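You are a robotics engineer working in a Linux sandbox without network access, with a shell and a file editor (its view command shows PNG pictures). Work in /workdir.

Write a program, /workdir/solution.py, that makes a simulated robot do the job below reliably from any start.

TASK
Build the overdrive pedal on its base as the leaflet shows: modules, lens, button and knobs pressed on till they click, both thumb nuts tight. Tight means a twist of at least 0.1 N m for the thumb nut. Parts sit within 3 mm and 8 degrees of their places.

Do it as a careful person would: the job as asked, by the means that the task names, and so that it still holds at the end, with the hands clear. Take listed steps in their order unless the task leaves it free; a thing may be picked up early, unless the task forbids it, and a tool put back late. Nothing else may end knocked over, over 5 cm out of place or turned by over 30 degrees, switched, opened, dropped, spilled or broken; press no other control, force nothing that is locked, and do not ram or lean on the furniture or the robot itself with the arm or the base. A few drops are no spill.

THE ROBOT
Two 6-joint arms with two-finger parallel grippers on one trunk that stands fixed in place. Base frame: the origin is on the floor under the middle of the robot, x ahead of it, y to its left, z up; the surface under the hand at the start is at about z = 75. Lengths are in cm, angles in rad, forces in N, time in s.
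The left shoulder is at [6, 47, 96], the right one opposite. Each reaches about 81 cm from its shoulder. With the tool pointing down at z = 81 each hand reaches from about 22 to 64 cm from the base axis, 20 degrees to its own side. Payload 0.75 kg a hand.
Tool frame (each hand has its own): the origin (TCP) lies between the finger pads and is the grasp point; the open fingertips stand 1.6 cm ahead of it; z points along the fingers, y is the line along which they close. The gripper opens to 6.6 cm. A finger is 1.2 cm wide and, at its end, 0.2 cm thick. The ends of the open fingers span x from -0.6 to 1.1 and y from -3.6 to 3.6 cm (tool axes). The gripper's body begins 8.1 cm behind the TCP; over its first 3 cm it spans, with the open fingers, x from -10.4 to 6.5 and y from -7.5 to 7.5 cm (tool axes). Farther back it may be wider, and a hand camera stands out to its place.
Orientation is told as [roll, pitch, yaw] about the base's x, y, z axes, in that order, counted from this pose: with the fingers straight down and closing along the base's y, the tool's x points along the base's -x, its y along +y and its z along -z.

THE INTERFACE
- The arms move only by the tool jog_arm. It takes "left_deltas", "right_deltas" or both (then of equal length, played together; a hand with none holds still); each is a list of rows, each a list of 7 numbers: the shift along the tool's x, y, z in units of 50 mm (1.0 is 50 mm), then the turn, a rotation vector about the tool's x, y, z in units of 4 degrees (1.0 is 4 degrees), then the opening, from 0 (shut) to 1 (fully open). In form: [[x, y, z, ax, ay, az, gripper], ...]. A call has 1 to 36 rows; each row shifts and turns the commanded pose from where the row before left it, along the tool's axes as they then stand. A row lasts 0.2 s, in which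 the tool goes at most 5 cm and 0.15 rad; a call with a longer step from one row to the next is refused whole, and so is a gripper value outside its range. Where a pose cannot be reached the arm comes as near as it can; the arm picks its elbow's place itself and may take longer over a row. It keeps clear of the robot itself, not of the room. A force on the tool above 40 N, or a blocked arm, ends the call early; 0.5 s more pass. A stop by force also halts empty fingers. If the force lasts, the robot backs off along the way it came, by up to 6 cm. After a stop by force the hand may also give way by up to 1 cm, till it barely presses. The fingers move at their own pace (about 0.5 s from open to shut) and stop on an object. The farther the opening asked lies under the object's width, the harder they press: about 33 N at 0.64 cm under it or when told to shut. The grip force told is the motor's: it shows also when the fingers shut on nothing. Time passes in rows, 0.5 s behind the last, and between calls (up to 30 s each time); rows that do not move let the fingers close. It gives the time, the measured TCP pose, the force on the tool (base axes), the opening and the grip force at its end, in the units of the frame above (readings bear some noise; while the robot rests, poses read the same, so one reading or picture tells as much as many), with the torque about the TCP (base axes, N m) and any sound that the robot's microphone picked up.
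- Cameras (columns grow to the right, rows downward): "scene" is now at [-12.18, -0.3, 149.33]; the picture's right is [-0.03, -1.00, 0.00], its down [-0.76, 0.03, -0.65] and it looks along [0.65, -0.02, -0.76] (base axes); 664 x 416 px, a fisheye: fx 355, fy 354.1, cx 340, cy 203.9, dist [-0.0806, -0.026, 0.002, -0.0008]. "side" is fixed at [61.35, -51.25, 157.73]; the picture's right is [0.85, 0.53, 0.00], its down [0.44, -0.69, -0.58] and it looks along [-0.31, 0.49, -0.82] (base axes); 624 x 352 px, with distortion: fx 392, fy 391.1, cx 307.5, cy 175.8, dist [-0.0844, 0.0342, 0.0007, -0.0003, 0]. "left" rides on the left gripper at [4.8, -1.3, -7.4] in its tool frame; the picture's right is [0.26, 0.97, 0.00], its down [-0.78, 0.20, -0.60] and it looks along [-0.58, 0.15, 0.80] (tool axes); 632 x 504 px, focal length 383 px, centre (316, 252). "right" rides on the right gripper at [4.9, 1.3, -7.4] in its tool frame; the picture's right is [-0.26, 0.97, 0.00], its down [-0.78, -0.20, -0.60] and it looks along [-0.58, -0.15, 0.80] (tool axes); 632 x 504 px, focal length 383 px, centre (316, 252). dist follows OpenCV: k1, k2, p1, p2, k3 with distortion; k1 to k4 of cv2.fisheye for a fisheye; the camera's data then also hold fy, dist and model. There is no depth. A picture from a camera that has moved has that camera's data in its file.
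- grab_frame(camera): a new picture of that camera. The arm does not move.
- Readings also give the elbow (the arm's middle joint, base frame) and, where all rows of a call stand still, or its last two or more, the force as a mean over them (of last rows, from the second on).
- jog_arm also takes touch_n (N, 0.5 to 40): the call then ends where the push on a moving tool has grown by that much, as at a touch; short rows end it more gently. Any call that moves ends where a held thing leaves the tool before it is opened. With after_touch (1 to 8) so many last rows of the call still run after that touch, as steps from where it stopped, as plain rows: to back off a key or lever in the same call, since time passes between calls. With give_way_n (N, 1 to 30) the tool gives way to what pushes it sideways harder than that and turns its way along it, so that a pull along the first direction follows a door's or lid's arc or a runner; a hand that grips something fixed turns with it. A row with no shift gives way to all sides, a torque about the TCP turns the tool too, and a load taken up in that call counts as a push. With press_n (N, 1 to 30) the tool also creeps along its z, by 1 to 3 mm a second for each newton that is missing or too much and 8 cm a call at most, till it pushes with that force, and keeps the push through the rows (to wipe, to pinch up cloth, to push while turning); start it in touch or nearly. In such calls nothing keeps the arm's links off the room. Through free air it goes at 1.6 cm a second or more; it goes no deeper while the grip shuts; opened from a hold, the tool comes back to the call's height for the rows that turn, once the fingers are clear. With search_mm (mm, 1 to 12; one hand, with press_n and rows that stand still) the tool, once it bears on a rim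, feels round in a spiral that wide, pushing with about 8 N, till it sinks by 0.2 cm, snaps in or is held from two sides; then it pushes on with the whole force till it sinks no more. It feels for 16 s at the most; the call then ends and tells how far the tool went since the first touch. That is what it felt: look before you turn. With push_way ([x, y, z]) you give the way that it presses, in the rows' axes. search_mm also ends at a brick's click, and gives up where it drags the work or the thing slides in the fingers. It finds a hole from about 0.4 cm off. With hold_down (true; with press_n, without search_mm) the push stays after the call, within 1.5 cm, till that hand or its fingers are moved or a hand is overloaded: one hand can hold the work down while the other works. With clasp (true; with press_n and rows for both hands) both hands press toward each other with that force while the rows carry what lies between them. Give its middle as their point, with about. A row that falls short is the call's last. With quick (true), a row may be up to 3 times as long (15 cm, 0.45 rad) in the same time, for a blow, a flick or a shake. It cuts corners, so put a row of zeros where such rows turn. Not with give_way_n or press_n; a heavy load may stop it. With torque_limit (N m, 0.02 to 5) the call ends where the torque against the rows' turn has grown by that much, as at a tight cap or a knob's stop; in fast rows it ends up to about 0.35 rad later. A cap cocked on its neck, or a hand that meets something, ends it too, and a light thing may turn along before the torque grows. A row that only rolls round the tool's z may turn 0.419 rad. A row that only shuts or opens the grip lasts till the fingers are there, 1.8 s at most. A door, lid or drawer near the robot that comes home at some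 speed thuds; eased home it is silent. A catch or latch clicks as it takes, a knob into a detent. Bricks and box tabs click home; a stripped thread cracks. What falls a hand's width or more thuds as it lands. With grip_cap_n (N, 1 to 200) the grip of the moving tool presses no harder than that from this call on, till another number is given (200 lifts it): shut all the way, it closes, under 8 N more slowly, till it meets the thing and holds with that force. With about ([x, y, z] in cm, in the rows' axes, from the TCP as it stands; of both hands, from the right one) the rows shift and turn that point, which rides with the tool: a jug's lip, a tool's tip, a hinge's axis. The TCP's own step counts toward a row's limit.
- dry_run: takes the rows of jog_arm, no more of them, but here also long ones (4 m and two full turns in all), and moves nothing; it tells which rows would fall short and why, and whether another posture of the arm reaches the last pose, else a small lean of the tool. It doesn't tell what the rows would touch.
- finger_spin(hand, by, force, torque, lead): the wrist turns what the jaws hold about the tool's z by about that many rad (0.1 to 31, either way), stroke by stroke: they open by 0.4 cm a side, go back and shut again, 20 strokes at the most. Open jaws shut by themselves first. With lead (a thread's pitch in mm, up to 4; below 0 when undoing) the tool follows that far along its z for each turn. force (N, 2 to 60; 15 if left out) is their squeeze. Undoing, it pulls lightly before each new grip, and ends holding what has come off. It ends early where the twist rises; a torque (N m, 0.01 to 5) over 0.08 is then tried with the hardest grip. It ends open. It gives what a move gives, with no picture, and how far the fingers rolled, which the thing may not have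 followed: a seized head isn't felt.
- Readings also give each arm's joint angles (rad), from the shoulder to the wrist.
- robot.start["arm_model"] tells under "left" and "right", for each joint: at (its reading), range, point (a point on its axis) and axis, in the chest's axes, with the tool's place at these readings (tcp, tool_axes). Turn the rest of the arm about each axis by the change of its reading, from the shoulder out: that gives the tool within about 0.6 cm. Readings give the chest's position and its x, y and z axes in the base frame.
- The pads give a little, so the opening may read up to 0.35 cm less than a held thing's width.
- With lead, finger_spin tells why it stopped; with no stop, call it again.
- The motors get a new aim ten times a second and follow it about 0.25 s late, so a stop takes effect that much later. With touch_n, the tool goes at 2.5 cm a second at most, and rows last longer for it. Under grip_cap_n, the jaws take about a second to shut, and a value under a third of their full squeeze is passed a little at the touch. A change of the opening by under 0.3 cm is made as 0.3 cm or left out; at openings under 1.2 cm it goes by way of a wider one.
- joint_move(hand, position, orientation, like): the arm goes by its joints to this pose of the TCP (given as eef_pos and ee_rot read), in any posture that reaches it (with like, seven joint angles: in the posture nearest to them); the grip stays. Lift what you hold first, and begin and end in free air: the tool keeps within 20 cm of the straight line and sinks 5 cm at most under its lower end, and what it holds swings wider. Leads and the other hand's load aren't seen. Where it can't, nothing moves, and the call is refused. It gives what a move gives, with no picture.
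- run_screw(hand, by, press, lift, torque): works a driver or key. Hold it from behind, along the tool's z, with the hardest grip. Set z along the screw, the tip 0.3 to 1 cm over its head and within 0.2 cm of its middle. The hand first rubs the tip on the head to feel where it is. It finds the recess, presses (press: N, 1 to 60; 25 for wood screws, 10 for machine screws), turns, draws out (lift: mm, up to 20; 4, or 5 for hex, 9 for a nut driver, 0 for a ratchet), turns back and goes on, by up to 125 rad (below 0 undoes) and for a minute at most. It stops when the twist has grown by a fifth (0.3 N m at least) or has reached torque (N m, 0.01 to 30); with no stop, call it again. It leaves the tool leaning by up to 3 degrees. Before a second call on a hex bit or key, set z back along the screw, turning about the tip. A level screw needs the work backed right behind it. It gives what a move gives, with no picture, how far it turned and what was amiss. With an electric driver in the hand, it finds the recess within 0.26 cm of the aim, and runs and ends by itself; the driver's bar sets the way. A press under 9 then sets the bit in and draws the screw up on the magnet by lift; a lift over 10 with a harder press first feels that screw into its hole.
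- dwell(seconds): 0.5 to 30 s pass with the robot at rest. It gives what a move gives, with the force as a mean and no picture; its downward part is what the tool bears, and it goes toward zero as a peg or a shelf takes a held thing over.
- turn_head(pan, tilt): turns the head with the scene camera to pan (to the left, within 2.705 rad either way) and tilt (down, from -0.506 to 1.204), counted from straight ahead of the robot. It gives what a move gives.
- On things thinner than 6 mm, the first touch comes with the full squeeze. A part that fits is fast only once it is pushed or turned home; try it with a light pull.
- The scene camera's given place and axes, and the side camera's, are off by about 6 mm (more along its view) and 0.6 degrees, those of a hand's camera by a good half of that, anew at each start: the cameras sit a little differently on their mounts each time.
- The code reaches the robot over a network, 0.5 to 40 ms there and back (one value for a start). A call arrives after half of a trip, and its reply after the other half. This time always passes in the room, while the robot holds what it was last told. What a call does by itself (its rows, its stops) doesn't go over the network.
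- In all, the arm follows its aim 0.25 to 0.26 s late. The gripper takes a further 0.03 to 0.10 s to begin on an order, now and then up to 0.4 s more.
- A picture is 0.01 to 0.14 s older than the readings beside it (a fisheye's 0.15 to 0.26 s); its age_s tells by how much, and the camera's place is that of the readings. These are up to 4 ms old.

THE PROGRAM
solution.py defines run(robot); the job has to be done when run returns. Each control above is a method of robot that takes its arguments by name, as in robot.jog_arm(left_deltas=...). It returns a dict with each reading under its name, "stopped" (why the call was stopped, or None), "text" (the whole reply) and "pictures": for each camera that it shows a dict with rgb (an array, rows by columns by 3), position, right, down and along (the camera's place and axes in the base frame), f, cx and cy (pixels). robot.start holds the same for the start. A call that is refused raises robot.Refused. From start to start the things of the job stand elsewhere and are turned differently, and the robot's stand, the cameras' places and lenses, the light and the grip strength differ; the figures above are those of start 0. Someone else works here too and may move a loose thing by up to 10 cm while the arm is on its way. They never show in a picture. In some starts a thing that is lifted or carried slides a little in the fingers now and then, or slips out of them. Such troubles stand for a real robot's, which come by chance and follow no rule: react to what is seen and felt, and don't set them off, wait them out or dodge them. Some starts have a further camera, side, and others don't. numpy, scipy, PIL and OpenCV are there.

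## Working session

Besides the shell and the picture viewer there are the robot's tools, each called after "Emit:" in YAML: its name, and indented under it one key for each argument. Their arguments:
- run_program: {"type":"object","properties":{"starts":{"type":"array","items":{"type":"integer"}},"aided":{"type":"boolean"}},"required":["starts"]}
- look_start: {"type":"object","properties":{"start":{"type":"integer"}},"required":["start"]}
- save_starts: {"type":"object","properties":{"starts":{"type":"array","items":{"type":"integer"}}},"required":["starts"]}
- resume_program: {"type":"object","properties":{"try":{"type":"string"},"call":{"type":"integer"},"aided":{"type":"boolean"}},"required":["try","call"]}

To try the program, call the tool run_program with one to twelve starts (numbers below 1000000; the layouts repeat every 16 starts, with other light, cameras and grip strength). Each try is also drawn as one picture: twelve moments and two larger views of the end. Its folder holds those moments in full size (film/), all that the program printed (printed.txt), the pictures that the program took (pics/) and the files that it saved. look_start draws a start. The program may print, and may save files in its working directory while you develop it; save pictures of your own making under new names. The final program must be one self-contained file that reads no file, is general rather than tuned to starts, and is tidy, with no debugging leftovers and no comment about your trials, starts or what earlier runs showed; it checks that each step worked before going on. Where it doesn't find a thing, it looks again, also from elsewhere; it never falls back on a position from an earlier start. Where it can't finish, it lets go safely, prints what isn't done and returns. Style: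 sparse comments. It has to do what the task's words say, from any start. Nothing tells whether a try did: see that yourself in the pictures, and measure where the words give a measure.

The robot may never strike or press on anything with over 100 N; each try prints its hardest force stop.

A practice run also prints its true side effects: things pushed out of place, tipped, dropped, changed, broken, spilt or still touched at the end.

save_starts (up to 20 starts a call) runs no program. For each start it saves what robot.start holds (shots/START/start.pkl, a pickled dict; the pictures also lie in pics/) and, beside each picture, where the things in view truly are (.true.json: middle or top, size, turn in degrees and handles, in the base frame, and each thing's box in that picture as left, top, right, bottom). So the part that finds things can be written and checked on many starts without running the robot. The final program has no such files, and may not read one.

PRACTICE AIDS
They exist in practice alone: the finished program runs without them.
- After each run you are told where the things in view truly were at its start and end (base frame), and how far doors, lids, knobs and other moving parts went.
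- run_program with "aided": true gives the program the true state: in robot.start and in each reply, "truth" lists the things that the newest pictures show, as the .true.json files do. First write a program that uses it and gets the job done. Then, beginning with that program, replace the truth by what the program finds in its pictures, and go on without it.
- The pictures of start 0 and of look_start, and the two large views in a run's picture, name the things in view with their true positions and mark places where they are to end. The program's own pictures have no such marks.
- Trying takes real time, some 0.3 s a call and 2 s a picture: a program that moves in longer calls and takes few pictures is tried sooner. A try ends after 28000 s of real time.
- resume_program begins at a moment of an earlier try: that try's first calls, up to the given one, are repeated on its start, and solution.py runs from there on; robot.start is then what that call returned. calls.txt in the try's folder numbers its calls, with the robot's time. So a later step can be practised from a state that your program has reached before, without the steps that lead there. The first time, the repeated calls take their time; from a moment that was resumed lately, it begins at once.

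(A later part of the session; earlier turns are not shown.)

```bash
cd /workdir && cat dev/src/e_bench.py dev/src/f_find.py
```

```text
# ---------------------------------------------------------------- the bench: what stands where, and moving among it

class Thing:
    def __init__(self, kind, pose, shape=None):
        self.kind, self.pose, self.shape = kind, pose, (shape or SHAPES[kind]).pack()
        self.sort, self.step = KINDS.get(kind), None

    @property
    def centre(self):
        return apply(self.pose, self.shape.middle)


def apart(a, A, b, B, limit):
    """The distance between two posed shapes, if under limit."""
    a.pack(), b.pack()
    if norm(apply(A, a.middle) - apply(B, b.middle)) > a.radius + b.radius + max(limit, 0):
        return limit
    T = inv(B) @ A
    return a.distance(apply(inv(T), b.points), b.distance(apply(T, a.points), limit))


class Bench:
    def __init__(self, robot):
        self.robot = robot
        self.arms = [Arm(robot, "left"), Arm(robot, "right")]
        self.base, self.calibration, self.things = None, None, []
        self.mat, self.wall = None, np.inf
        self.trying, self.failed = None, []     # the hand pose being worked toward, and those that led to trouble

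    def other(self, arm):
        return self.arms[arm is self.arms[0]]

    def level(self, height):
        return (self.base.pose[2, 3] if self.base else 77) + height

    def room(self, arm, T, width, load=(), skip=(), limit=1.5):
        """The least gap between the hand at T, with its load, and what is on the bench."""
        pieces = arm.pieces(T, width) + [(shape, T @ hold) for shape, hold in load]
        other = self.other(arm)
        things = [(t.shape, t.pose) for t in self.things if t.pose is not None and t not in skip and t not in (arm.held, other.held)
                  and norm(t.centre - T[:3, 3]) < t.shape.radius + 26]
        for shape, pose in pieces:
            corners = apply(pose, np.vstack(shape.corners))
            limit = min(limit, corners[:, 2].min() - self.level(TABLE if self.mat else MAT), self.wall - corners[:, 0].max())
            for obstacle, place in things:
                limit = apart(shape, pose, obstacle, place, limit)
            if limit < -0.2:
                return limit
        return limit

    def between(self, arm, T, width, load=()):
        """What is left of the gap that an arm at T should keep from the other arm."""
        other = self.other(arm)
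        there = other.tool()
        if norm(there[:3, 3] - T[:3, 3]) > 50:
            return 2
        theirs, bones, mine = other.pieces(there, other.width), other.bones(other.q), arm.bones(arm.rough_joints(T))
        if other.held:
            theirs.append((other.held.shape, there @ other.hold))
        gaps = [norm(mine[:, None] - bones, axis=2).min() - 12, theirs[0][0].distance(apply(inv(there), mine), 10) - 8]
        for shape, pose in arm.pieces(T, width) + [(shape, T @ hold) for shape, hold in load]:
            gaps += [shape.distance(apply(inv(pose), bones), 10) - 8] + [apart(shape, pose, b, B, 5) - 3 for b, B in theirs]
        return min(gaps)

    def raised(self, arm, T, height):
        """The pose lifted to a height, and drawn in toward the shoulder as far as the reach asks."""
        T = shift(0, 0, max(0, height - T[2, 3])) @ T
        inward = unit((arm.shoulder - T[:3, 3]) * (1, 1, 0))
        for _ in range(20):
            if arm.stretch(T) > 59.2:
                T = shift(*inward * 0.5) @ T
        return T

    def route(self, arm, T, width):
        """Joint angles that lead to T with room all the way, or None."""
        load = [(arm.held.shape, arm.hold)] if arm.held else []
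        here, goal = arm.tool(), arm.joints(T)
        ends = [(P[:3, 3], self.room(arm, P, width, load) - 0.1) for P in (here, T)]
        least = min(self.between(arm, here, width, load) - 0.3, 0)
        if self.between(arm, T, width, load) < 0:
            return None

        def free(path):
            for a, b in zip([arm.q] + path, path):
                n = int(norm((b - a) * (55, 50, 35, 20, 20, 12)) / 1.5) + 1
                for t in np.random.default_rng(0).permutation(n):
                    P = arm.tool(a + (b - a) * (t + 0.5) / n)
                    need = min(1.0, *(room + 0.12 * norm(P[:3, 3] - p) for p, room in ends))
                    if self.room(arm, P, width, load, limit=1.0) < need or self.between(arm, P, width, load) < least:
                        return False
            return True

        if free([goal]):
            return [goal]
        low = max(min(here[2, 3], T[2, 3]), self.level(3))
        for back, rise in itertools.product((0, 7, 14), (1.5, 4, 7, 10, 14, 19)):
            first, last = (self.raised(arm, P, low + rise) for P in (here, T))
            way = [first] + [shift(-back, arm.side * back / 2, 0) @ P for P in (first, last) if back] + [last]
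            path = [arm.joints(P) for P in way] + [goal]
            if free(path):
                return path
        return None

    def travel(self, arm, T, opening=None):
        opening = arm.opening if opening is None else opening
        width = arm.width if arm.held else max(opening, arm.width)
        path = self.route(arm, T, width)
        if path is None and self.park(self.other(arm)):
            path = self.route(arm, T, width)
        if path is None:
            raise Trouble(f"no free way for the {arm.name} arm")
        arm.opening = opening
        if norm(arm.tool()[:3, 3] - T[:3, 3]) > 6:
            arm.trim, arm.anchored = np.eye(4), False
            path[-1] = arm.joints(T)
        if arm.follow(path, 2.5 if arm.held else 3.5):
            raise Trouble(f"the {arm.name} arm was stopped on its way")

    def park(self, arm):
        """Takes an arm out of the other's way; tells whether it moved."""
        T = shift(31, arm.side * 40, self.level(20)) @ hand_pose(-arm.side * 0.3)
        path = None if norm(arm.tool()[:3, 3] - T[:3, 3]) < 3 else self.route(arm, T, arm.width)
        if path:
            arm.follow(path)
        return bool(path)

    def viewpoint(self, arm, target, distance, orientation, ray=17 * DEG):
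        """The tool's pose that puts the target in the clear part of the picture."""
        eye = arm.mount[:3, 3]
        spot = eye + distance * unit(np.array([-np.tan(ray), -eye[1] / distance, 1]))
        return shift(*target) @ orientation @ shift(*-spot)

    def look(self, arm, picture=None):
        picture = picture or self.robot.grab_frame(camera=arm.name)["pictures"][arm.name]
        tool, other = arm.tool(), self.other(arm)
        back = inv(tool @ arm.mount)
        screens = [(shape, back @ T, 0.1 if self.calibration else 0.5) for shape, T in arm.pieces(tool, arm.width)[1:]]
        screens += [(shape, back @ T, 0.25) for shape, T in other.pieces(other.tool(), other.width)]
        centre = np.array([picture["cx"], picture["cy"]]) - 0.5
        return View(picture["rgb"], picture["f"], centre, tool @ arm.mount, screens, arm.balance)

    # -- calibration

    def find_base(self):
        """Looks over the bench till one of the hands sees the base plate."""
        spots = [(x, y, yaw) for yaw in (0, 0.7) for x, y in ((33, 8), (33, 22), (42, 10), (26, 5))]
        for (x, y, yaw), arm in itertools.product(spots, self.arms):
            self.park(self.other(arm))
            self.travel(arm, shift(x, arm.side * y, self.level(24)) @ hand_pose(-arm.side * yaw), 6.6)
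            view = self.look(arm)
            tint = mat_tint(view.rgb)
            view.balance = view.balance if tint is None else tint
            guesses = []
            for centre, area in view.blobs("blue", 40):
                p = view.on_plane(centre, self.level(-0.7))
                if 0.3 < area / (2 * view.f / norm(p - view.pose[:3, 3])) ** 2 < 2:
                    guesses += [view.scan(BASE, shift(*p) @ turn(Z * a) @ shift(-SWITCH, 0, 0), 8)
                                for a in np.arange(0, 360, 5) * DEG]
            if guesses:
                T = max(guesses, key=lambda guess: guess[0])[1]
                fit = Fit([(view, BASE)], lambda d: [inv(view.pose) @ nudge(T, d)], [1.5] * 3 + [0.06] * 3, (10, 6, 4, 3))
                if fit.support[0] > 0.6 and fit.seen[0] > 100:
                    self.base = Thing("base", T, BASE)
                    self.things.append(self.base)
                    self.wall = T[0, 3] + 13
                    return arm
        raise Trouble("the base plate was not found")

    def fit_mount(self, arm, shots):
        """Finds where the camera sits on the gripper, from the fingers' edges in (view, opening) pairs."""
        bare = [(View(v.rgb, v.f, v.centre, None, [], arm.balance), w) for v, w in shots]
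        terms = [(view, FINGERS[s]) for view, _ in bare for s in (1, -1)]
        sigma = np.array([0.25, 0.25, 0.35, 0.007, 0.007, 0.007])

        def place(x):
            back = inv(arm.mount @ twist(x))
            return [back @ shift(0, s * w / 2, 0) for _, w in bare for s in (1, -1)]

        traces = [Trace(view, shape, T) for (view, shape), T in zip(terms, place(np.zeros(6)))]
        shades = [np.log(trace.view.map("smooth").mean(2) + 10) for trace in traces]

        def contrast(x, d):
            total = 0
            for trace, shade, T in zip(traces, shades, place(x)):
                uv, n = trace.view.pixel(apply(T, trace.points[trace.rim])), trace.normal[trace.rim] * d
                total += np.minimum(np.diff(sample(shade, np.stack([uv - n, uv + n])), axis=0), 0.6).sum()
            return total

        x = np.zeros(6)
        for d in (14, 8, 4, 2):
            best = contrast(x, d)
            for _, step in itertools.product(range(4), np.vstack([np.eye(6)[:3], -np.eye(6)[:3]]) * d * 0.012):
                while (score := contrast(x + step, d)) > best:
                    x, best = x + step, score
        fit = Fit(terms, place, sigma, (5, 3, 3), x)
        if np.mean(fit.support) < 0.5:
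            raise Trouble(f"the {arm.name} fingers were not made out")
        arm.mount = arm.mount @ twist(fit.x)
        return fit

    def in_way(self, view, but):
        """The parts that may hide others in a view."""
        back = inv(view.pose)
        return [(t.shape, back @ t.pose, 0.05) for t in self.things if t not in but and t.sort and t.pose is not None]

    def anchor(self, arm, view, learn=True):
        """Corrects a view's pose, and the arm's, by what is fixed to the pedal; the calibration learns from it."""
        fixed = self.fixed()
        doubt = np.linalg.cholesky(self.calibration.doubt(arm))
        pedal = inv(view.pose) @ self.base.pose
        blur = norm(doubt[:3], axis=1).max() * view.f / norm(pedal[:3, 3])
        start = np.zeros(6)
        if blur > 6 and len(fixed) == 1:
            turns = np.linspace(-2, 2, 9) * norm(doubt[5])
            found = max((view.scan(BASE, self.base.pose @ turn(Z * a), int(min(3 * blur, 110))) for a in turns),
                        key=lambda guess: guess[0])[1]
            start = np.linalg.solve(doubt, untwist(inv(self.base.pose) @ found))
        inner = [inv(self.base.pose) @ t.pose for t in fixed]
        fit = Fit([(view, t.shape) for t in fixed], lambda x: [pedal @ twist(doubt @ x) @ T for T in inner],
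                  np.ones(6), (10, 6, 4, 3) if blur > 4 else (8, 4, 3), start, lambda v: self.in_way(v, fixed))
        self.last = fit
        if sum(fit.seen) < 60 or np.average(fit.support, weights=fit.seen) < 0.5:
            return False
        seen = pedal @ twist(doubt @ fit.x)
        if learn:
            self.calibration.add(arm, seen, inv(doubt).T @ fit.info @ inv(doubt))
            move = self.calibration.pedal() @ inv(self.base.pose)
            for thing in self.things:
                thing.pose = None if thing.pose is None else move @ thing.pose
        view.pose, view.doubt = self.base.pose @ inv(seen), 0.05
        self.trim(arm, view.pose)
        return True

    def trim(self, arm, camera):
        arm.trim, arm.anchored = camera @ inv(arm.tool(errors=arm.errors) @ arm.mount), True
        arm.read(arm.reply)

    def fixed(self):
        """What is fitted to the pedal and serves as a landmark."""
        return [t for t in self.things if t is self.base or t.step and (t.sort.big or t.step.z >= COVER_TOP)]

    def calibrate(self):
        first = self.find_base()
        self.calibration, views = Calibration(self.arms, self.base.pose), []
        for arm in (first, self.other(first)):
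            self.park(self.other(arm))
            shots = []
            for opening in (2.4, 4.2, 6.6):
                self.travel(arm, shift(31 + opening / 2, arm.side * 20, self.level(17)) @ hand_pose(0, -0.2), opening)
                arm.grip(opening)
                shots.append((self.look(arm), arm.width))
            tints_seen = [t for t in (mat_tint(view.rgb) for view, _ in shots) if t is not None]
            arm.balance = np.median(tints_seen, axis=0) if tints_seen else arm.balance
            self.last = self.fit_mount(arm, shots)
            log('mount', arm.name, self.last.x, np.round(self.last.support, 2), arm.balance)
            taken = []
            for yaw, pitch, distance, along in ((0, 10, 31, 0), (45, 20, 24, 0), (90, 5, 22, 2), (130, 0, 26, 0), (60, 40, 17, -3),
                                                (20, 30, 19, 3), (0, 0, 16, 5), (-45, 0, 24, 2), (-90, 0, 20, 3), (75, 15, 15, 5),
                                                (30, -15, 27, 0)):
                target = self.base.pose[:3, 3] + Y * arm.side * along
                view = self.glance(arm, target, distance, hand_pose(-arm.side * yaw * DEG, pitch * DEG))
                taken += [(view, inv(self.base.pose) @ view.pose)] if view and view.anchored else []
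            if len(taken) < 6:
                raise Trouble(f"the {arm.name} camera could not be calibrated")
            views += taken
        for view, pose in views:
            view.pose = self.base.pose @ pose
        return [view for view, _ in views]

    def glance(self, arm, target, distance, orientation, ray=25 * DEG):
        """A view of the target from about this way, or None."""
        outward = unit((target - arm.shoulder) * (1, 1, 0))
        for tilt, more in itertools.product(np.arange(0, 50, 5) * DEG, (0, 3)):
            T = self.viewpoint(arm, target, distance + more, turn(np.cross(outward, Z) * tilt) @ orientation, ray)
            if arm.reaches(T, 57.5) and self.room(arm, T, 6.6, limit=3) >= 2:
                self.travel(arm, T, 6.6)
                view, arm.anchored = self.look(arm), False
                before = view.pose
                view.anchored = self.anchor(arm, view)
                view.maps.clear()
                log('glance', arm.name, view.anchored, round(tilt / DEG), np.round(self.last.support, 2), np.round(self.last.seen), untwist(inv(inv(before) @ self.base.pose) @ inv(view.pose) @ self.base.pose) * np.repeat((10, 1 / DEG), 3))
                return view
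        return None


# ---------------------------------------------------------------- finding the parts

# spots to look at: ahead of the pedal, out to the arm's side, and the camera's heading
TOURS = [[(-12, 3, 30), (-8, 14, 0), (-8, 25, 10), (-8, 37, 0), (5, 38, 0), (5, 30, 40), (5, 22, 0), (6, 12, 50), (3, 25, 90)],
         [(-17, 2, 60), (-17, 14, 30), (-17, 26, 0), (-14, 40, -30), (0, 44, -40), (11, 36, -50), (12, 26, 70), (12, 14, -30),
          (10, 3, 30), (0, 4, 70), (-3, 14, -60)]]


class Chart:
    """Top views of the bench: how much the pictures agree that a colour lies at some height over each spot."""
    CELL = 0.2

    def __init__(self, bench, views, height, names, hiding=()):
        self.frame = bench.base.pose @ turn(Z * np.pi / 2)
        self.grid = np.stack(np.meshgrid(np.arange(-24, 18, self.CELL), np.arange(-52, 52, self.CELL), [0], indexing="ij"), -1)[:, :, 0]
        self.points = apply(self.frame, self.grid)
        self.points[..., 2] = bench.surface(self.points) + height
        self.weight, sums = 0, dict.fromkeys(names, 0)
        for view in views:
            small, back = view.cut((0, 0), view.size, 2), inv(view.pose)
            P = np.float32(apply(back, self.points))
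            uv = small.pixel(P)
            weight = sample(small.map("clear"), uv) * ((uv > 1) & (uv < small.size - 2)).all(-1) * (P[..., 2] > 4)
            for thing in hiding:
                some = weight > 0
                weight[some] *= ~thing.shape.hides(apply(inv(thing.pose), view.pose[:3, 3]), apply(inv(thing.pose), self.points[some]))
            weight *= (20 / np.maximum(norm(P, axis=-1), 20)) ** 3
            self.weight = self.weight + weight
            sums = {name: total + weight * sample(small.map(name), uv) for name, total in sums.items()}
        self.votes = {name: total / (self.weight + 0.1) for name, total in sums.items()}

    def peaks(self, name, length, width, least, most):
        """Spots and headings at which a patch of this size stands out."""
        n = int((length / 2 + 1.2) / self.CELL)
        u, v = np.mgrid[-n:n + 1, -n:n + 1] * self.CELL
        yaws, scores = np.arange(0, np.pi, 0.8 / length if length > 3 else 4), []
        for yaw in yaws:
            out = np.maximum(abs(u * np.cos(yaw) + v * np.sin(yaw)) - length / 2, abs(v * np.cos(yaw) - u * np.sin(yaw)) - width / 2)
            body, ring = out < -0.15, (out > 0.5) & (out < 1.1)
            scores.append(cv2.filter2D(self.votes[name], -1, body / body.sum() - 0.7 * ring / ring.sum()))
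        score, near = np.max(scores, axis=0), int(width / self.CELL) * 2 + 1
        spots = np.argwhere((score == cv2.dilate(score, np.ones((near, near)))) & (score > least))
        return [(self.points[i, j], heading(self.frame) + yaws[np.argmax([s[i, j] for s in scores])])
                for i, j in sorted(spots, key=lambda spot: -score[tuple(spot)])[:most]]


class Finder(Bench):
    def surface(self, points):
        """The height of what a part at these spots rests on."""
        if self.mat is None:
            return self.level(MAT) + 0 * points[..., 2]
        p = apply(inv(self.mat.pose), points)[..., :2]
        on = ((p > self.mat.shape.low[0, :2]) & (p < self.mat.shape.high[0, :2])).all(-1)
        height, p = np.where(on, MAT, TABLE), abs(apply(inv(self.base.pose), points))
        for thing in self.fixed():
            if thing is self.base or thing.sort.big:
                x, y, z = thing.shape.high[0]
                top = z + thing.pose[2, 3] - self.level(0)
                height = np.where((p[..., 0] < x) & (p[..., 1] < y), np.maximum(height, top), height)
        return self.level(height)

    def on_pedal(self, pose):
        return (abs(inv(self.base.pose) @ pose)[:2, 3] < (12, 4)).all()

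    def find_mat(self, views):
        """Measures the mat, and sets out the zone behind it that the hands keep out of."""
        chart = Chart(self, views, 0, ["mat"])
        green = chart.votes["mat"] > 0.6
        xs, ys = chart.grid[green.sum(1) * Chart.CELL > 25, 0, 0], chart.grid[0, green.sum(0) * Chart.CELL > 8, 1]
        if len(xs) < 50 or len(ys) < 100:
            raise Trouble("the mat was not made out")
        near, far, right, left = xs.min() - 0.55, xs.max() + 0.55, ys.min() - 0.55, ys.max() + 0.55
        self.mat = Thing("mat", chart.frame, Shape("wood", 50).box((near, far), (right, left), (TABLE, MAT)))
        low, tall = ([(far + x, y, z) for x, z in side for y in (-70, 70)] for side in (
            [(0.2, TABLE), (0.2, 1.8), (25, 9.5), (25, TABLE)], [(5, TABLE), (15, 42), (30, 42), (30, TABLE)]))
        self.things += [self.mat, Thing("low clutter", chart.frame, Shape("white", 500).block(low)),
                        Thing("tall clutter", chart.frame, Shape("white", 500).block(tall)),
                        Thing("trunk", shift(*self.arms[0].shoulder * (1, 0, 1)), TRUNK)]
        self.wall = np.inf
        log('mat', near, far, right, left)

    def best_views(self, views, centre, radius, most, thing=None):
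        """Cuts from those views that show a spot best."""
        probes, ranks = centre + radius * 0.7 * np.array([0 * X, X, Y, -X, -Y, Z * 0.3]), []
        for view in views:
            P = apply(inv(view.pose), probes)
            share = view.shows(P).mean()
            share = share and view.shows(P, self.in_way(view, [thing]) if radius < 5 else ()).mean()
            ranks.append(share ** 3 / max(norm(P[0]), 15) * (share > 0.4))
        return [views[i].around(centre, radius + 1.2) for i in np.argsort(ranks)[::-1][:most] if ranks[i] > 0]

    def refit(self, shape, pose, views, sigma, reach=(5, 3), thing=None):
        """Fits one shape to several views, each of which may be a little off; gives the pose and how well it fits."""
        def place(x):
            return [inv(view.pose) @ shift(*x[6 + 3 * i:9 + 3 * i]) @ nudge(pose, x[:6]) for i, view in enumerate(views)]

        fit = Fit([(view, shape) for view in views], place, np.r_[sigma, np.repeat([view.doubt for view in views], 3)], reach,
                  hiding=lambda view: self.in_way(view, [thing]))
        match = [view.scan(shape, view.pose @ T, 1)[0] for view, T in zip(views, fit.poses)]
        strain = (fit.x[6:] ** 2 / np.repeat([view.doubt for view in views], 3) ** 2).mean()
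        score = np.average(np.add(fit.support, match), weights=np.add(fit.seen, 1e-6)) / 2 - 0.02 * min(strain, 5)
        return nudge(pose, fit.x[:6]), score

    def judge(self, kind, spot, views, yaw=None, reach=0.6, thing=None):
        """The best way in which a part of this kind could lie near a spot: its score and pose."""
        shape, results = kind.shape, []
        floors = set(self.surface(spot + 0.7 * np.array([X, Y, -X, -Y])))
        floors = {self.level(MAT), self.level(MAT + 1)} if kind.name == "board" else floors
        for (rest, period), floor in itertools.product(kind.rests, floors):
            if yaw is None or rest[2, 2] < 0.5:
                yaws = np.arange(0, period - 0.01, min(0.5 / shape.radius, 0.3))
            else:
                yaws = yaw + np.add.outer([0, np.pi], np.array([-0.4, 0, 0.4]) / shape.radius).ravel()
            guesses = [slide(views[:4], shape, shift(*spot[:2], floor) @ turn(Z * a) @ rest, reach) for a in yaws]
            results += sorted(guesses, key=lambda guess: -guess[0])[:1 + (period > 4)]
        results.sort(key=lambda guess: -guess[0])
        best = -1, None
        for rough, pose in results[:4]:
            if rough > max(results[0][0] - 0.15, 0.3):
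                pose, score = self.refit(shape, pose, views, [0.3, 0.3, 0.04, 0.01, 0.01, 0.15], thing=thing)
                score -= 0.04 * (pose[2, 2] < 0.5 and not kind.flips)
                log('   ', kind.name, pose[:3, 3], pose[2, :3].round(), rough, score) if VERBOSE else 0
                best = max(best, (score, pose), key=lambda guess: guess[0])
        return best

    def taken(self, point, but=None):
        return any(t is not but and t.kind not in ("mat", "low clutter") and t.pose is not None
                   and t.shape.distance(apply(inv(t.pose), point[None]), 1) < 0.25 for t in self.things)

    def find(self, wanted, views):
        """Gives a pose to as many of these things as the views show."""
        for big in (True, False):
            kinds = [kind for kind in KINDS.values() if kind.big == big and any(t.kind == kind.name for t in wanted)]
            if not kinds:
                continue
            hiding = [t for t in self.things if t.kind == "cover" and t.pose is not None]
            chart = Chart(self, views, 0.7 + big, {kind.paint for kind in kinds} | {"knots"}, hiding)
            found = []
            for kind in kinds:
                length, width = sorted(kind.size[:2], reverse=True)
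                seeds = chart.peaks(kind.paint, length, width, 0.15, kind.count + 6 - 5 * big)
                if not big:
                    seeds += [s for s in chart.peaks("knots", 1.4, 1.4, 0.15, 60) if self.surface(s[0]) < self.level(MAT - 0.1)
                              and "spacer" in kind.name and all(norm(s[0] - p) > 0.5 for p, _ in seeds)]
                for spot, yaw in seeds:
                    cuts = [] if self.taken(spot) else self.best_views(views, spot, kind.shape.radius, 5)
                    if len(cuts) > 1:
                        found.append((*self.judge(kind, spot, cuts, yaw if length > 3 else None, 1.2), kind))
            for score, pose, kind in sorted(found, key=lambda f: -f[0]):
                thing = next((t for t in wanted if t.kind == kind.name and t.pose is None), None)
                free = pose is not None and not self.taken(apply(pose, kind.shape.middle))
                if free and score > 0.3: log('found' if thing and score > 0.62 else '  rival', kind.name, score, pose[:3, 3], pose[2, :3].round(1))
                if thing and score > 0.62 and free:
                    thing.pose = pose

    def tour(self, arm, spots):
        views = [self.glance(arm, apply(self.base.pose, np.array([-y * arm.side, x, 0])), 26, hand_pose(-arm.side * yaw * DEG, -15 * DEG))
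                 for x, y, yaw in spots]
        return [view for view in views if view]

    def seek(self, thing):
        """Looks for a part round where it last was, then all over the bench."""
        views, tours = [], [(arm, spots) for spots in TOURS for arm in self.arms]
        if thing.pose is not None:
            arm = min(self.arms, key=lambda arm: norm(arm.shoulder - thing.centre))
            y, x = apply(inv(self.base.pose), thing.centre)[:2] * (-arm.side, 1)
            tours.insert(0, (arm, [(x - 5, y, 0), (x + 2, y + 5, 0), (x + 2, y - 5, 40), (x, y, 80), (x - 3, y, -40)]))
        thing.pose, thing.step, thing.sort = None, None, KINDS[thing.kind]
        for arm, spots in tours:
            views += self.tour(arm, spots)
            self.find([thing], views)
            if thing.pose is not None:
                return
        raise Trouble(f"a {thing.kind} was not found")

    def survey(self, views):
        for arm in sorted(self.arms, key=lambda arm: abs(arm.tool()[1, 3])):
            views += self.tour(arm, TOURS[0])
        self.find_mat(views)
        parts = [Thing(kind.name, None) for kind in KINDS.values() for _ in range(kind.count)]
        self.things += parts
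        self.find(parts, views)
        board = next(t for t in parts if t.kind == "board")
        if board.pose is not None:
            self.things.append(Thing("rails", board.pose, RAILS))
        chart = Chart(self, views, 0.3, ["wood"])
        for spot, _ in chart.peaks("wood", 0.6, 0.6, 0.3, 30):
            if not self.taken(spot) and (self.surface(spot + 1.2 * np.array([X, Y, -X, -Y])) > self.level(MAT - 0.1)).all():
                self.things.append(Thing("peg", shift(*spot), PEG))
                log('peg', spot)
        for thing in parts:
            if thing.pose is None:
                self.seek(thing)
```

```bash
cd /workdir && cat dev/src/g_plan.py dev/src/h_work.py dev/x1.py
```

```text
# ---------------------------------------------------------------- choosing grips

PITCHES = np.arange(-180, 180, 7.5) * DEG


class Stop:
    """A pose at which a part is taken or left, and the hand poses that can hold it there."""

    def __init__(self, bench, thing, pose, rise, seated=False):
        self.bench, self.thing, self.pose, self.rise, self.seated = bench, thing, pose, rise, seated
        kind = self.kind = thing.sort
        self.floor = apply(pose, np.vstack(kind.shape.corners))[:, 2].min() + (kind.rim if kind.big or bench.on_pedal(pose) else 0.22)
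        self.ways, self.known = {}, {}
        variants = pose @ np.array(kind.same)
        for g, (frame, width, extra) in enumerate(kind.grips):
            for p, pitch in enumerate(PITCHES):
                T = variants @ self.hand(g, p, 0.3)
                fit = (abs(T[:, 2, 1]) < 0.2) & (T[:, 2, 2] < -0.54)
                for arm in bench.arms if fit.any() else ():
                    wrist = T[:, :3, 3] - arm.reach * T[:, :3, 2] - arm.shoulder
                    stretch = np.maximum(norm(wrist, axis=1), norm(wrist + Z * rise, axis=1))
                    facing = -(unit(T[:, :2, 0]) * unit(wrist[:, :2])).sum(1)
                    cost = ((np.arccos(np.clip(-T[:, 2, 2], -1, 1)) / ((20 if seated else 45) * DEG)) ** 2 + extra * (0.5 + seated)
                            + 0.3 * (1 - facing) ** 2 + 0.3 * np.maximum(stretch - 57, 0) ** 2)
                    good = np.flatnonzero(fit & (stretch < 58.9))
                    if len(good):
                        self.ways[arm, g, p] = [(cost[i], variants[i]) for i in good[np.argsort(cost[good])]]

    def hand(self, g, p, past):
        """The tool's pose in the part's frame, with the fingertips this far past the grip's middle."""
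        return self.kind.grips[g][0] @ turn(Y * (np.pi - PITCHES[p])) @ shift(-PAD, 0, past - TIP)

    def past(self, key):
        T = self.ways[key][0][1] @ self.hand(*key[1:], 0)
        lowest = apply(T, np.array([[PAD - 0.5, 0, TIP], [PAD + 0.5, 0, TIP]]))[:, 2].min()
        return min(0.65, (lowest - self.floor) / -T[2, 2])

    def best(self, key):
        """The cost, the part's pose and the fingers' opening for the best hand pose with this grip."""
            arm, width, best = key[0], self.kind.grips[key[1]][1], (np.inf, None, None)
            hand = self.hand(*key[1:], self.past(key))
            skip = [self.thing] + [t for t in self.bench.things if t.kind == "low clutter"
                                   and (self.kind.big or self.bench.taken_by(t, self.pose))]
            for cost, pose in self.ways[key]:
                T = pose @ hand
                cost += 2 * sum(other is arm and norm(gap(P, T) * (1, 1, 1, 8, 8, 8)) < 3 for other, P in self.bench.failed)
                if cost >= best[0] or not (arm.reaches(T, 59.2, 0.15) and arm.reaches(shift(0, 0, self.rise) @ T, 59.2, 0.15)):
                    continue
                for spare, tight in [(0.3, 0)] if self.seated else [(0.6, 0), (0.3, 0.5)]:
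                    opening, room = min(width + 2 * spare, 6.6), 1.0
                    for height in (0, 0.55, self.rise / 2 + 0.3, self.rise):
                        if room >= 0.1:
                            free = self.bench.room(arm, shift(0, 0, height) @ T, opening, skip=skip, limit=room)
                            room = room if height == 0 and free >= 0.1 else free
                    if room >= 0.1 and cost + tight + 4 * max(0.7 - room, 0) ** 2 < best[0]:
                        best = cost + tight + 4 * max(0.7 - room, 0) ** 2, pose, opening
                    if room > 0.4:
                        break
            if self.kind.big and apart(PALMS[arm.side], hand, self.kind.shape, np.eye(4), 1) < 0.5:
                best = np.inf, None, None
            self.known[key] = best


class Move:
    """The best way to take a part at one stop and leave it at another, without letting go."""

    def __init__(self, start, end, limit=20.0):
        self.cost, self.seated, self.rise = np.inf, end.seated, start.rise
        keys = sorted(start.ways.keys() & end.ways.keys(), key=lambda k: (start.ways[k][0][0] + end.ways[k][0][0], k[0].side, k[1:]))
        for key in keys:
            past = min(start.past(key), end.past(key))
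            shallow = 2 * max(0.3 - past, 0)
            if past < -0.2 or start.ways[key][0][0] + end.ways[key][0][0] + shallow >= min(self.cost, limit):
                continue
            if start.best(key)[0] + end.ways[key][0][0] + shallow < min(self.cost, limit):
                cost = start.best(key)[0] + end.best(key)[0] + shallow
                if cost < min(self.cost, limit):
                    self.cost, self.arm, self.width = cost, key[0], start.kind.grips[key[1]][1]
                    self.hold = inv(start.hand(*key[1:], past))
                    (_, self.source, self.opening), (_, self.target, self.release) = start.best(key), end.best(key)


class Planner(Finder):
    def taken_by(self, obstacle, pose):
        return obstacle.shape.distance(apply(inv(obstacle.pose), pose[None, :3, 3]), 1) < 0

    def clearings(self, thing, near):
        """Spots on the mat with free room round them, those next to a point first."""
        kind, spots = thing.sort, []
        low, high = self.mat.shape.low[0] + kind.shape.radius + 0.8, self.mat.shape.high[0] - kind.shape.radius - 0.8
        others = [t for t in self.things if t is not thing and t is not self.mat and t.pose is not None]
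        for x, y in itertools.product(np.arange(low[0], high[0] - 4, 1.0), np.arange(low[1], high[1], 1.5)):
            p = apply(self.mat.pose, np.array([x, y, MAT]))
            if norm(p - near) < 25:
                free = min(t.shape.distance(apply(inv(t.pose), p + [(0, 0, 0.2), (0, 0, 1.2)]), 7) for t in others) - kind.shape.radius
                if free > 1:
                    spots.append((norm(p - near) + 3 * max(3 - free, 0), p))
        chosen = []
        for _, p in sorted(spots, key=lambda spot: spot[0]):
            if all(norm(p - other) > 4 for other in chosen):
                chosen.append(p)
        return chosen

    def stages(self, thing, rests):
        """Poses in which a part may be set down to be taken anew."""
        kind, x = thing.sort, self.base.pose[0, 3]
        for y, count in ((0, 3), (-19, 2), (19, 2)):
            for spot, (rest, period) in itertools.product(self.clearings(thing, np.array([x - 7, y, self.level(MAT)]))[:count], rests):
                for yaw in np.arange(0, period - 0.01, np.pi / 6):
                    yield Stop(self, thing, shift(*spot) @ turn(Z * yaw) @ rest, 1.5)

    def plan(self, thing, goal, rise):
        """The next move toward a part's place: straight there, or to where it can be taken better."""
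        kind = thing.sort
        start = Stop(self, thing, thing.pose, max(rise, 2) if norm(thing.pose[:2, 3] - goal[:2, 3]) < 1 else 2.5)
        end = Stop(self, thing, goal, rise, True)
        best = Move(start, end)
        total = best.cost
        for rests in (kind.rests[:1], kind.rests[1:]) if not kind.big else ():
            for stage in self.stages(thing, rests) if total > 5 else ():
                second = Move(stage, end, total - 3)
                first = Move(start, stage, total - 3 - second.cost) if second.cost < np.inf else second
                if first.cost + second.cost + 3 < total:
                    best, total = first, first.cost + second.cost + 3
            if total < np.inf:
                return best
        if total == np.inf and not kind.big:
            others = [rest for rest in kind.rests if min(norm((rest[0] @ S)[2, :3] - thing.pose[2, :3]) for S in kind.same) > 0.7]
            for rests in [[rest] for rest in kind.rests if rest is kind.rests[0] or any(rest is other for other in others)] + [kind.rests]:
                for stage in self.stages(thing, rests):
                    move = Move(start, stage, min(best.cost, 20))
                    best = move if move.cost < best.cost else best
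                if best.cost < np.inf:
                    break
        if best.cost == np.inf:
            raise Trouble(f"no grip reaches the {thing.kind}")
        return best


# ---------------------------------------------------------------- taking parts and setting them down

class Step:
    """A part's place: x along the pedal, the height of its underside, and the top of what it fits on."""

    def __init__(self, kind, x, z, top, carrier="base", over=None, halt=0.0):
        self.kind, self.x, self.z, self.carrier, self.halt = kind, x, z, carrier, halt
        self.entry, self.rise = top - z, (over or top) - z + 1.2
        self.clicks = carrier != "base"


STEPS = [*(Step("long spacer", x, 0, POST_TOP) for x in POSTS),
         Step("battery", 0, 0, 0.54),
         Step("board", 0, BOARD_Z, POST_TOP),
         *(Step(paint + " module", x, BOARD_Z + 0.16, BOARD_Z + 0.46, "board", halt=0.1) for paint, x in SOCKETS.items()),
         *(Step("short spacer", x, BOARD_Z + 0.16, POST_TOP) for x in POSTS),
         Step("cover", 0, 0, 1.6, over=BOARD_Z + 3.78),
         *(Step("nut", x, COVER_TOP, POST_TOP, halt=0.5) for x in POSTS),
         Step("button", SWITCH, BOARD_Z + 3.0, BOARD_Z + 3.78, "board", halt=0.1),
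         Step("lens", LAMP, COVER_TOP, 4.57, "cover", halt=0.1),
         *(Step("knob", x, COVER_TOP + 0.14, BOARD_Z + 3.37, "board", halt=0.15) for x in POTS)]


class Worker(Planner):
    def place_of(self, step):
        return self.base.pose @ shift(step.x, 0, step.z - KINDS[step.kind].foot)

    def sight(self, arm, thing):
        """Measures a lying part anew, from close by."""
        kind, view = thing.sort, self.look(arm)
        self.anchor(arm, view, False)
        cut = view.around(thing.centre, kind.shape.radius + 1)
        cut.doubt = 0.06
        _, pose = slide([cut], kind.shape, thing.pose, 0.5)
        upright = kind.round and abs(pose[2, 2]) > 0.9
        pose, score = self.refit(kind.shape, pose, [cut], [0.3, 0.3, 0.03, 0.005, 0.005, 1e-4 if upright else 0.1], thing=thing)
        log('  sight', thing.kind, score, gap(thing.pose, pose) * np.repeat((10, 1 / DEG), 3), view.doubt)
        if score < 0.5:
            raise Lost(thing)
        thing.pose = pose

    def regauge(self, arm, views):
        """Searches widely for a part that has slid in the fingers."""
        thing, tool = arm.held, arm.tool()
        pad, guesses = apply(tool, np.array([PAD, 0, TIP - 0.4])), []
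        cuts = [view.around(thing.centre, thing.shape.radius + 2) for view in views]
        for angle in np.arange(-5, 6) * min(0.1, 0.4 / thing.shape.radius):
            pose = shift(*pad) @ turn(tool[:3, 1] * angle) @ shift(*-pad) @ thing.pose
            score, pose = slide(cuts, thing.shape, pose, 0.9, tool[:3, [0, 2]].T, 0.1)
            guesses.append((score - 0.1 * abs(angle), pose))
        score, pose = max(guesses, key=lambda guess: guess[0])
        log('  REGAUGE', thing.kind, score, gap(arm.hold, inv(tool) @ pose) * np.repeat((10, 1 / DEG), 3), where(thing))
        if score > max(0.35, slide(cuts, thing.shape, thing.pose, 0.07, tool[:3, [0, 2]].T)[0] + 0.06):
            thing.pose, arm.hold = pose, inv(tool) @ pose

    def gauge(self, arm, view, slack=1.0):
        """Measures how the part sits in the fingers."""
        thing, back = arm.held, inv(arm.mount)
        cut = view.around(thing.centre, thing.shape.radius + 2)
        for again in (False, True):
            sigma = np.array([0.12, 0.03, 0.08, 0.008, 0.02, 0.008]) * (2 if again else slack)
            fit = Fit([(cut, thing.shape)], lambda x: [back @ nudge(arm.hold, x)], sigma, (8, 4, 3))
            log('  gauge', thing.kind, fit.support[0], fit.seen[0], fit.x * np.repeat((10, 1 / DEG), 3), 'width', arm.width)
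            if fit.support[0] > (0.42 if again else 0.5):
                arm.hold = nudge(arm.hold, fit.x)
                thing.pose = arm.tool() @ arm.hold
                return
            if fit.seen[0] > 12 and not again:
                self.regauge(arm, [view])

    def take(self, thing, move):
        arm, hand = move.arm, inv(move.hold)
        thing.pose, self.trying = move.source, (arm, move.source @ hand)
        self.park(self.other(arm))
        self.travel(arm, shift(0, 0, max(move.rise, 3)) @ thing.pose @ hand, move.opening)
        for height in (1.4, 0):
            self.sight(arm, thing)
            arm.line(shift(0, 0, height) @ thing.pose @ hand, 1.0)
        arm.settle(thing.pose @ hand)
        log('  at grip', gap(arm.tool(), thing.pose @ hand) * np.repeat((10, 1 / DEG), 3))
        arm.grip(0)
        log('  gripped', arm.width, move.width, arm.reply[arm.name + '_grasp_force'], gap(arm.tool(), thing.pose @ hand) * np.repeat((10, 1 / DEG), 3))
        if not -0.35 < arm.width - move.width < 0.2:
            self.let_go(arm, move.opening, move.rise)
            raise Trouble(f"the {thing.kind} was not caught")
        arm.held, arm.hold, arm.clasp = thing, inv(arm.tool()) @ thing.pose, arm.width
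        arm.hold[1, 3] = move.hold[1, 3]
        move.source = thing.pose
        arm.line(shift(0, 0, move.rise - 0.5) @ arm.tool(), 0.7)
        self.gauge(arm, self.look(arm))

    def let_go(self, arm, opening, rise):
        arm.held = None
        arm.grip(opening)
        arm.line(shift(0, 0, rise) @ arm.tool(), 1.0)

    def set_down(self, arm, pose, opening):
        self.trying = arm, pose @ inv(arm.hold)
        self.travel(arm, shift(0, 0, 1.5) @ pose @ inv(arm.hold))
        view = self.look(arm)
        self.anchor(arm, view, False)
        self.gauge(arm, view, 0.5)
        T = shift(0, 0, -0.05) @ pose @ inv(arm.hold)
        arm.line(T, 0.4)
        arm.settle(T, 0.08, 2)
        log('  set down', gap(arm.tool(), T) * np.repeat((10, 1 / DEG), 3))
        arm.held.pose = shift(*arm.held.pose[:2, 3] - pose[:2, 3], 0) @ pose
        self.let_go(arm, opening, 3)

    def fetch(self, step):
        """Takes a part of the step's kind in such a way that it can be brought to its place."""
        goal = self.place_of(step)
        thing = min((t for t in self.things if t.kind == step.kind and not t.step), key=lambda t: norm(t.centre - goal[:3, 3]))
        for _ in range(7):
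            move = self.move = self.plan(thing, self.place_of(step), step.rise)
            log('move', thing.kind, move.arm.name, 'final' if move.seated else 'stage', move.cost, describe(move), where(thing))
            self.take(thing, move)
            if move.seated:
                return move
            self.set_down(move.arm, move.target, move.release)
        raise Trouble(f"the {thing.kind} could not be taken the right way")
@guarded
def run(robot):
    if 'RESUME' in globals():
        b, e = restore(RESUME, robot); first = e.get('done', 0)
    else:
        b = Builder(Rec(robot)); b.survey(b.calibrate()); first = 0; checkpoint(b, '0')
    for i in range(first, LAST):
        b.carry_out(STEPS[i])
        checkpoint(b, str(i + 1), done=i + 1)
```

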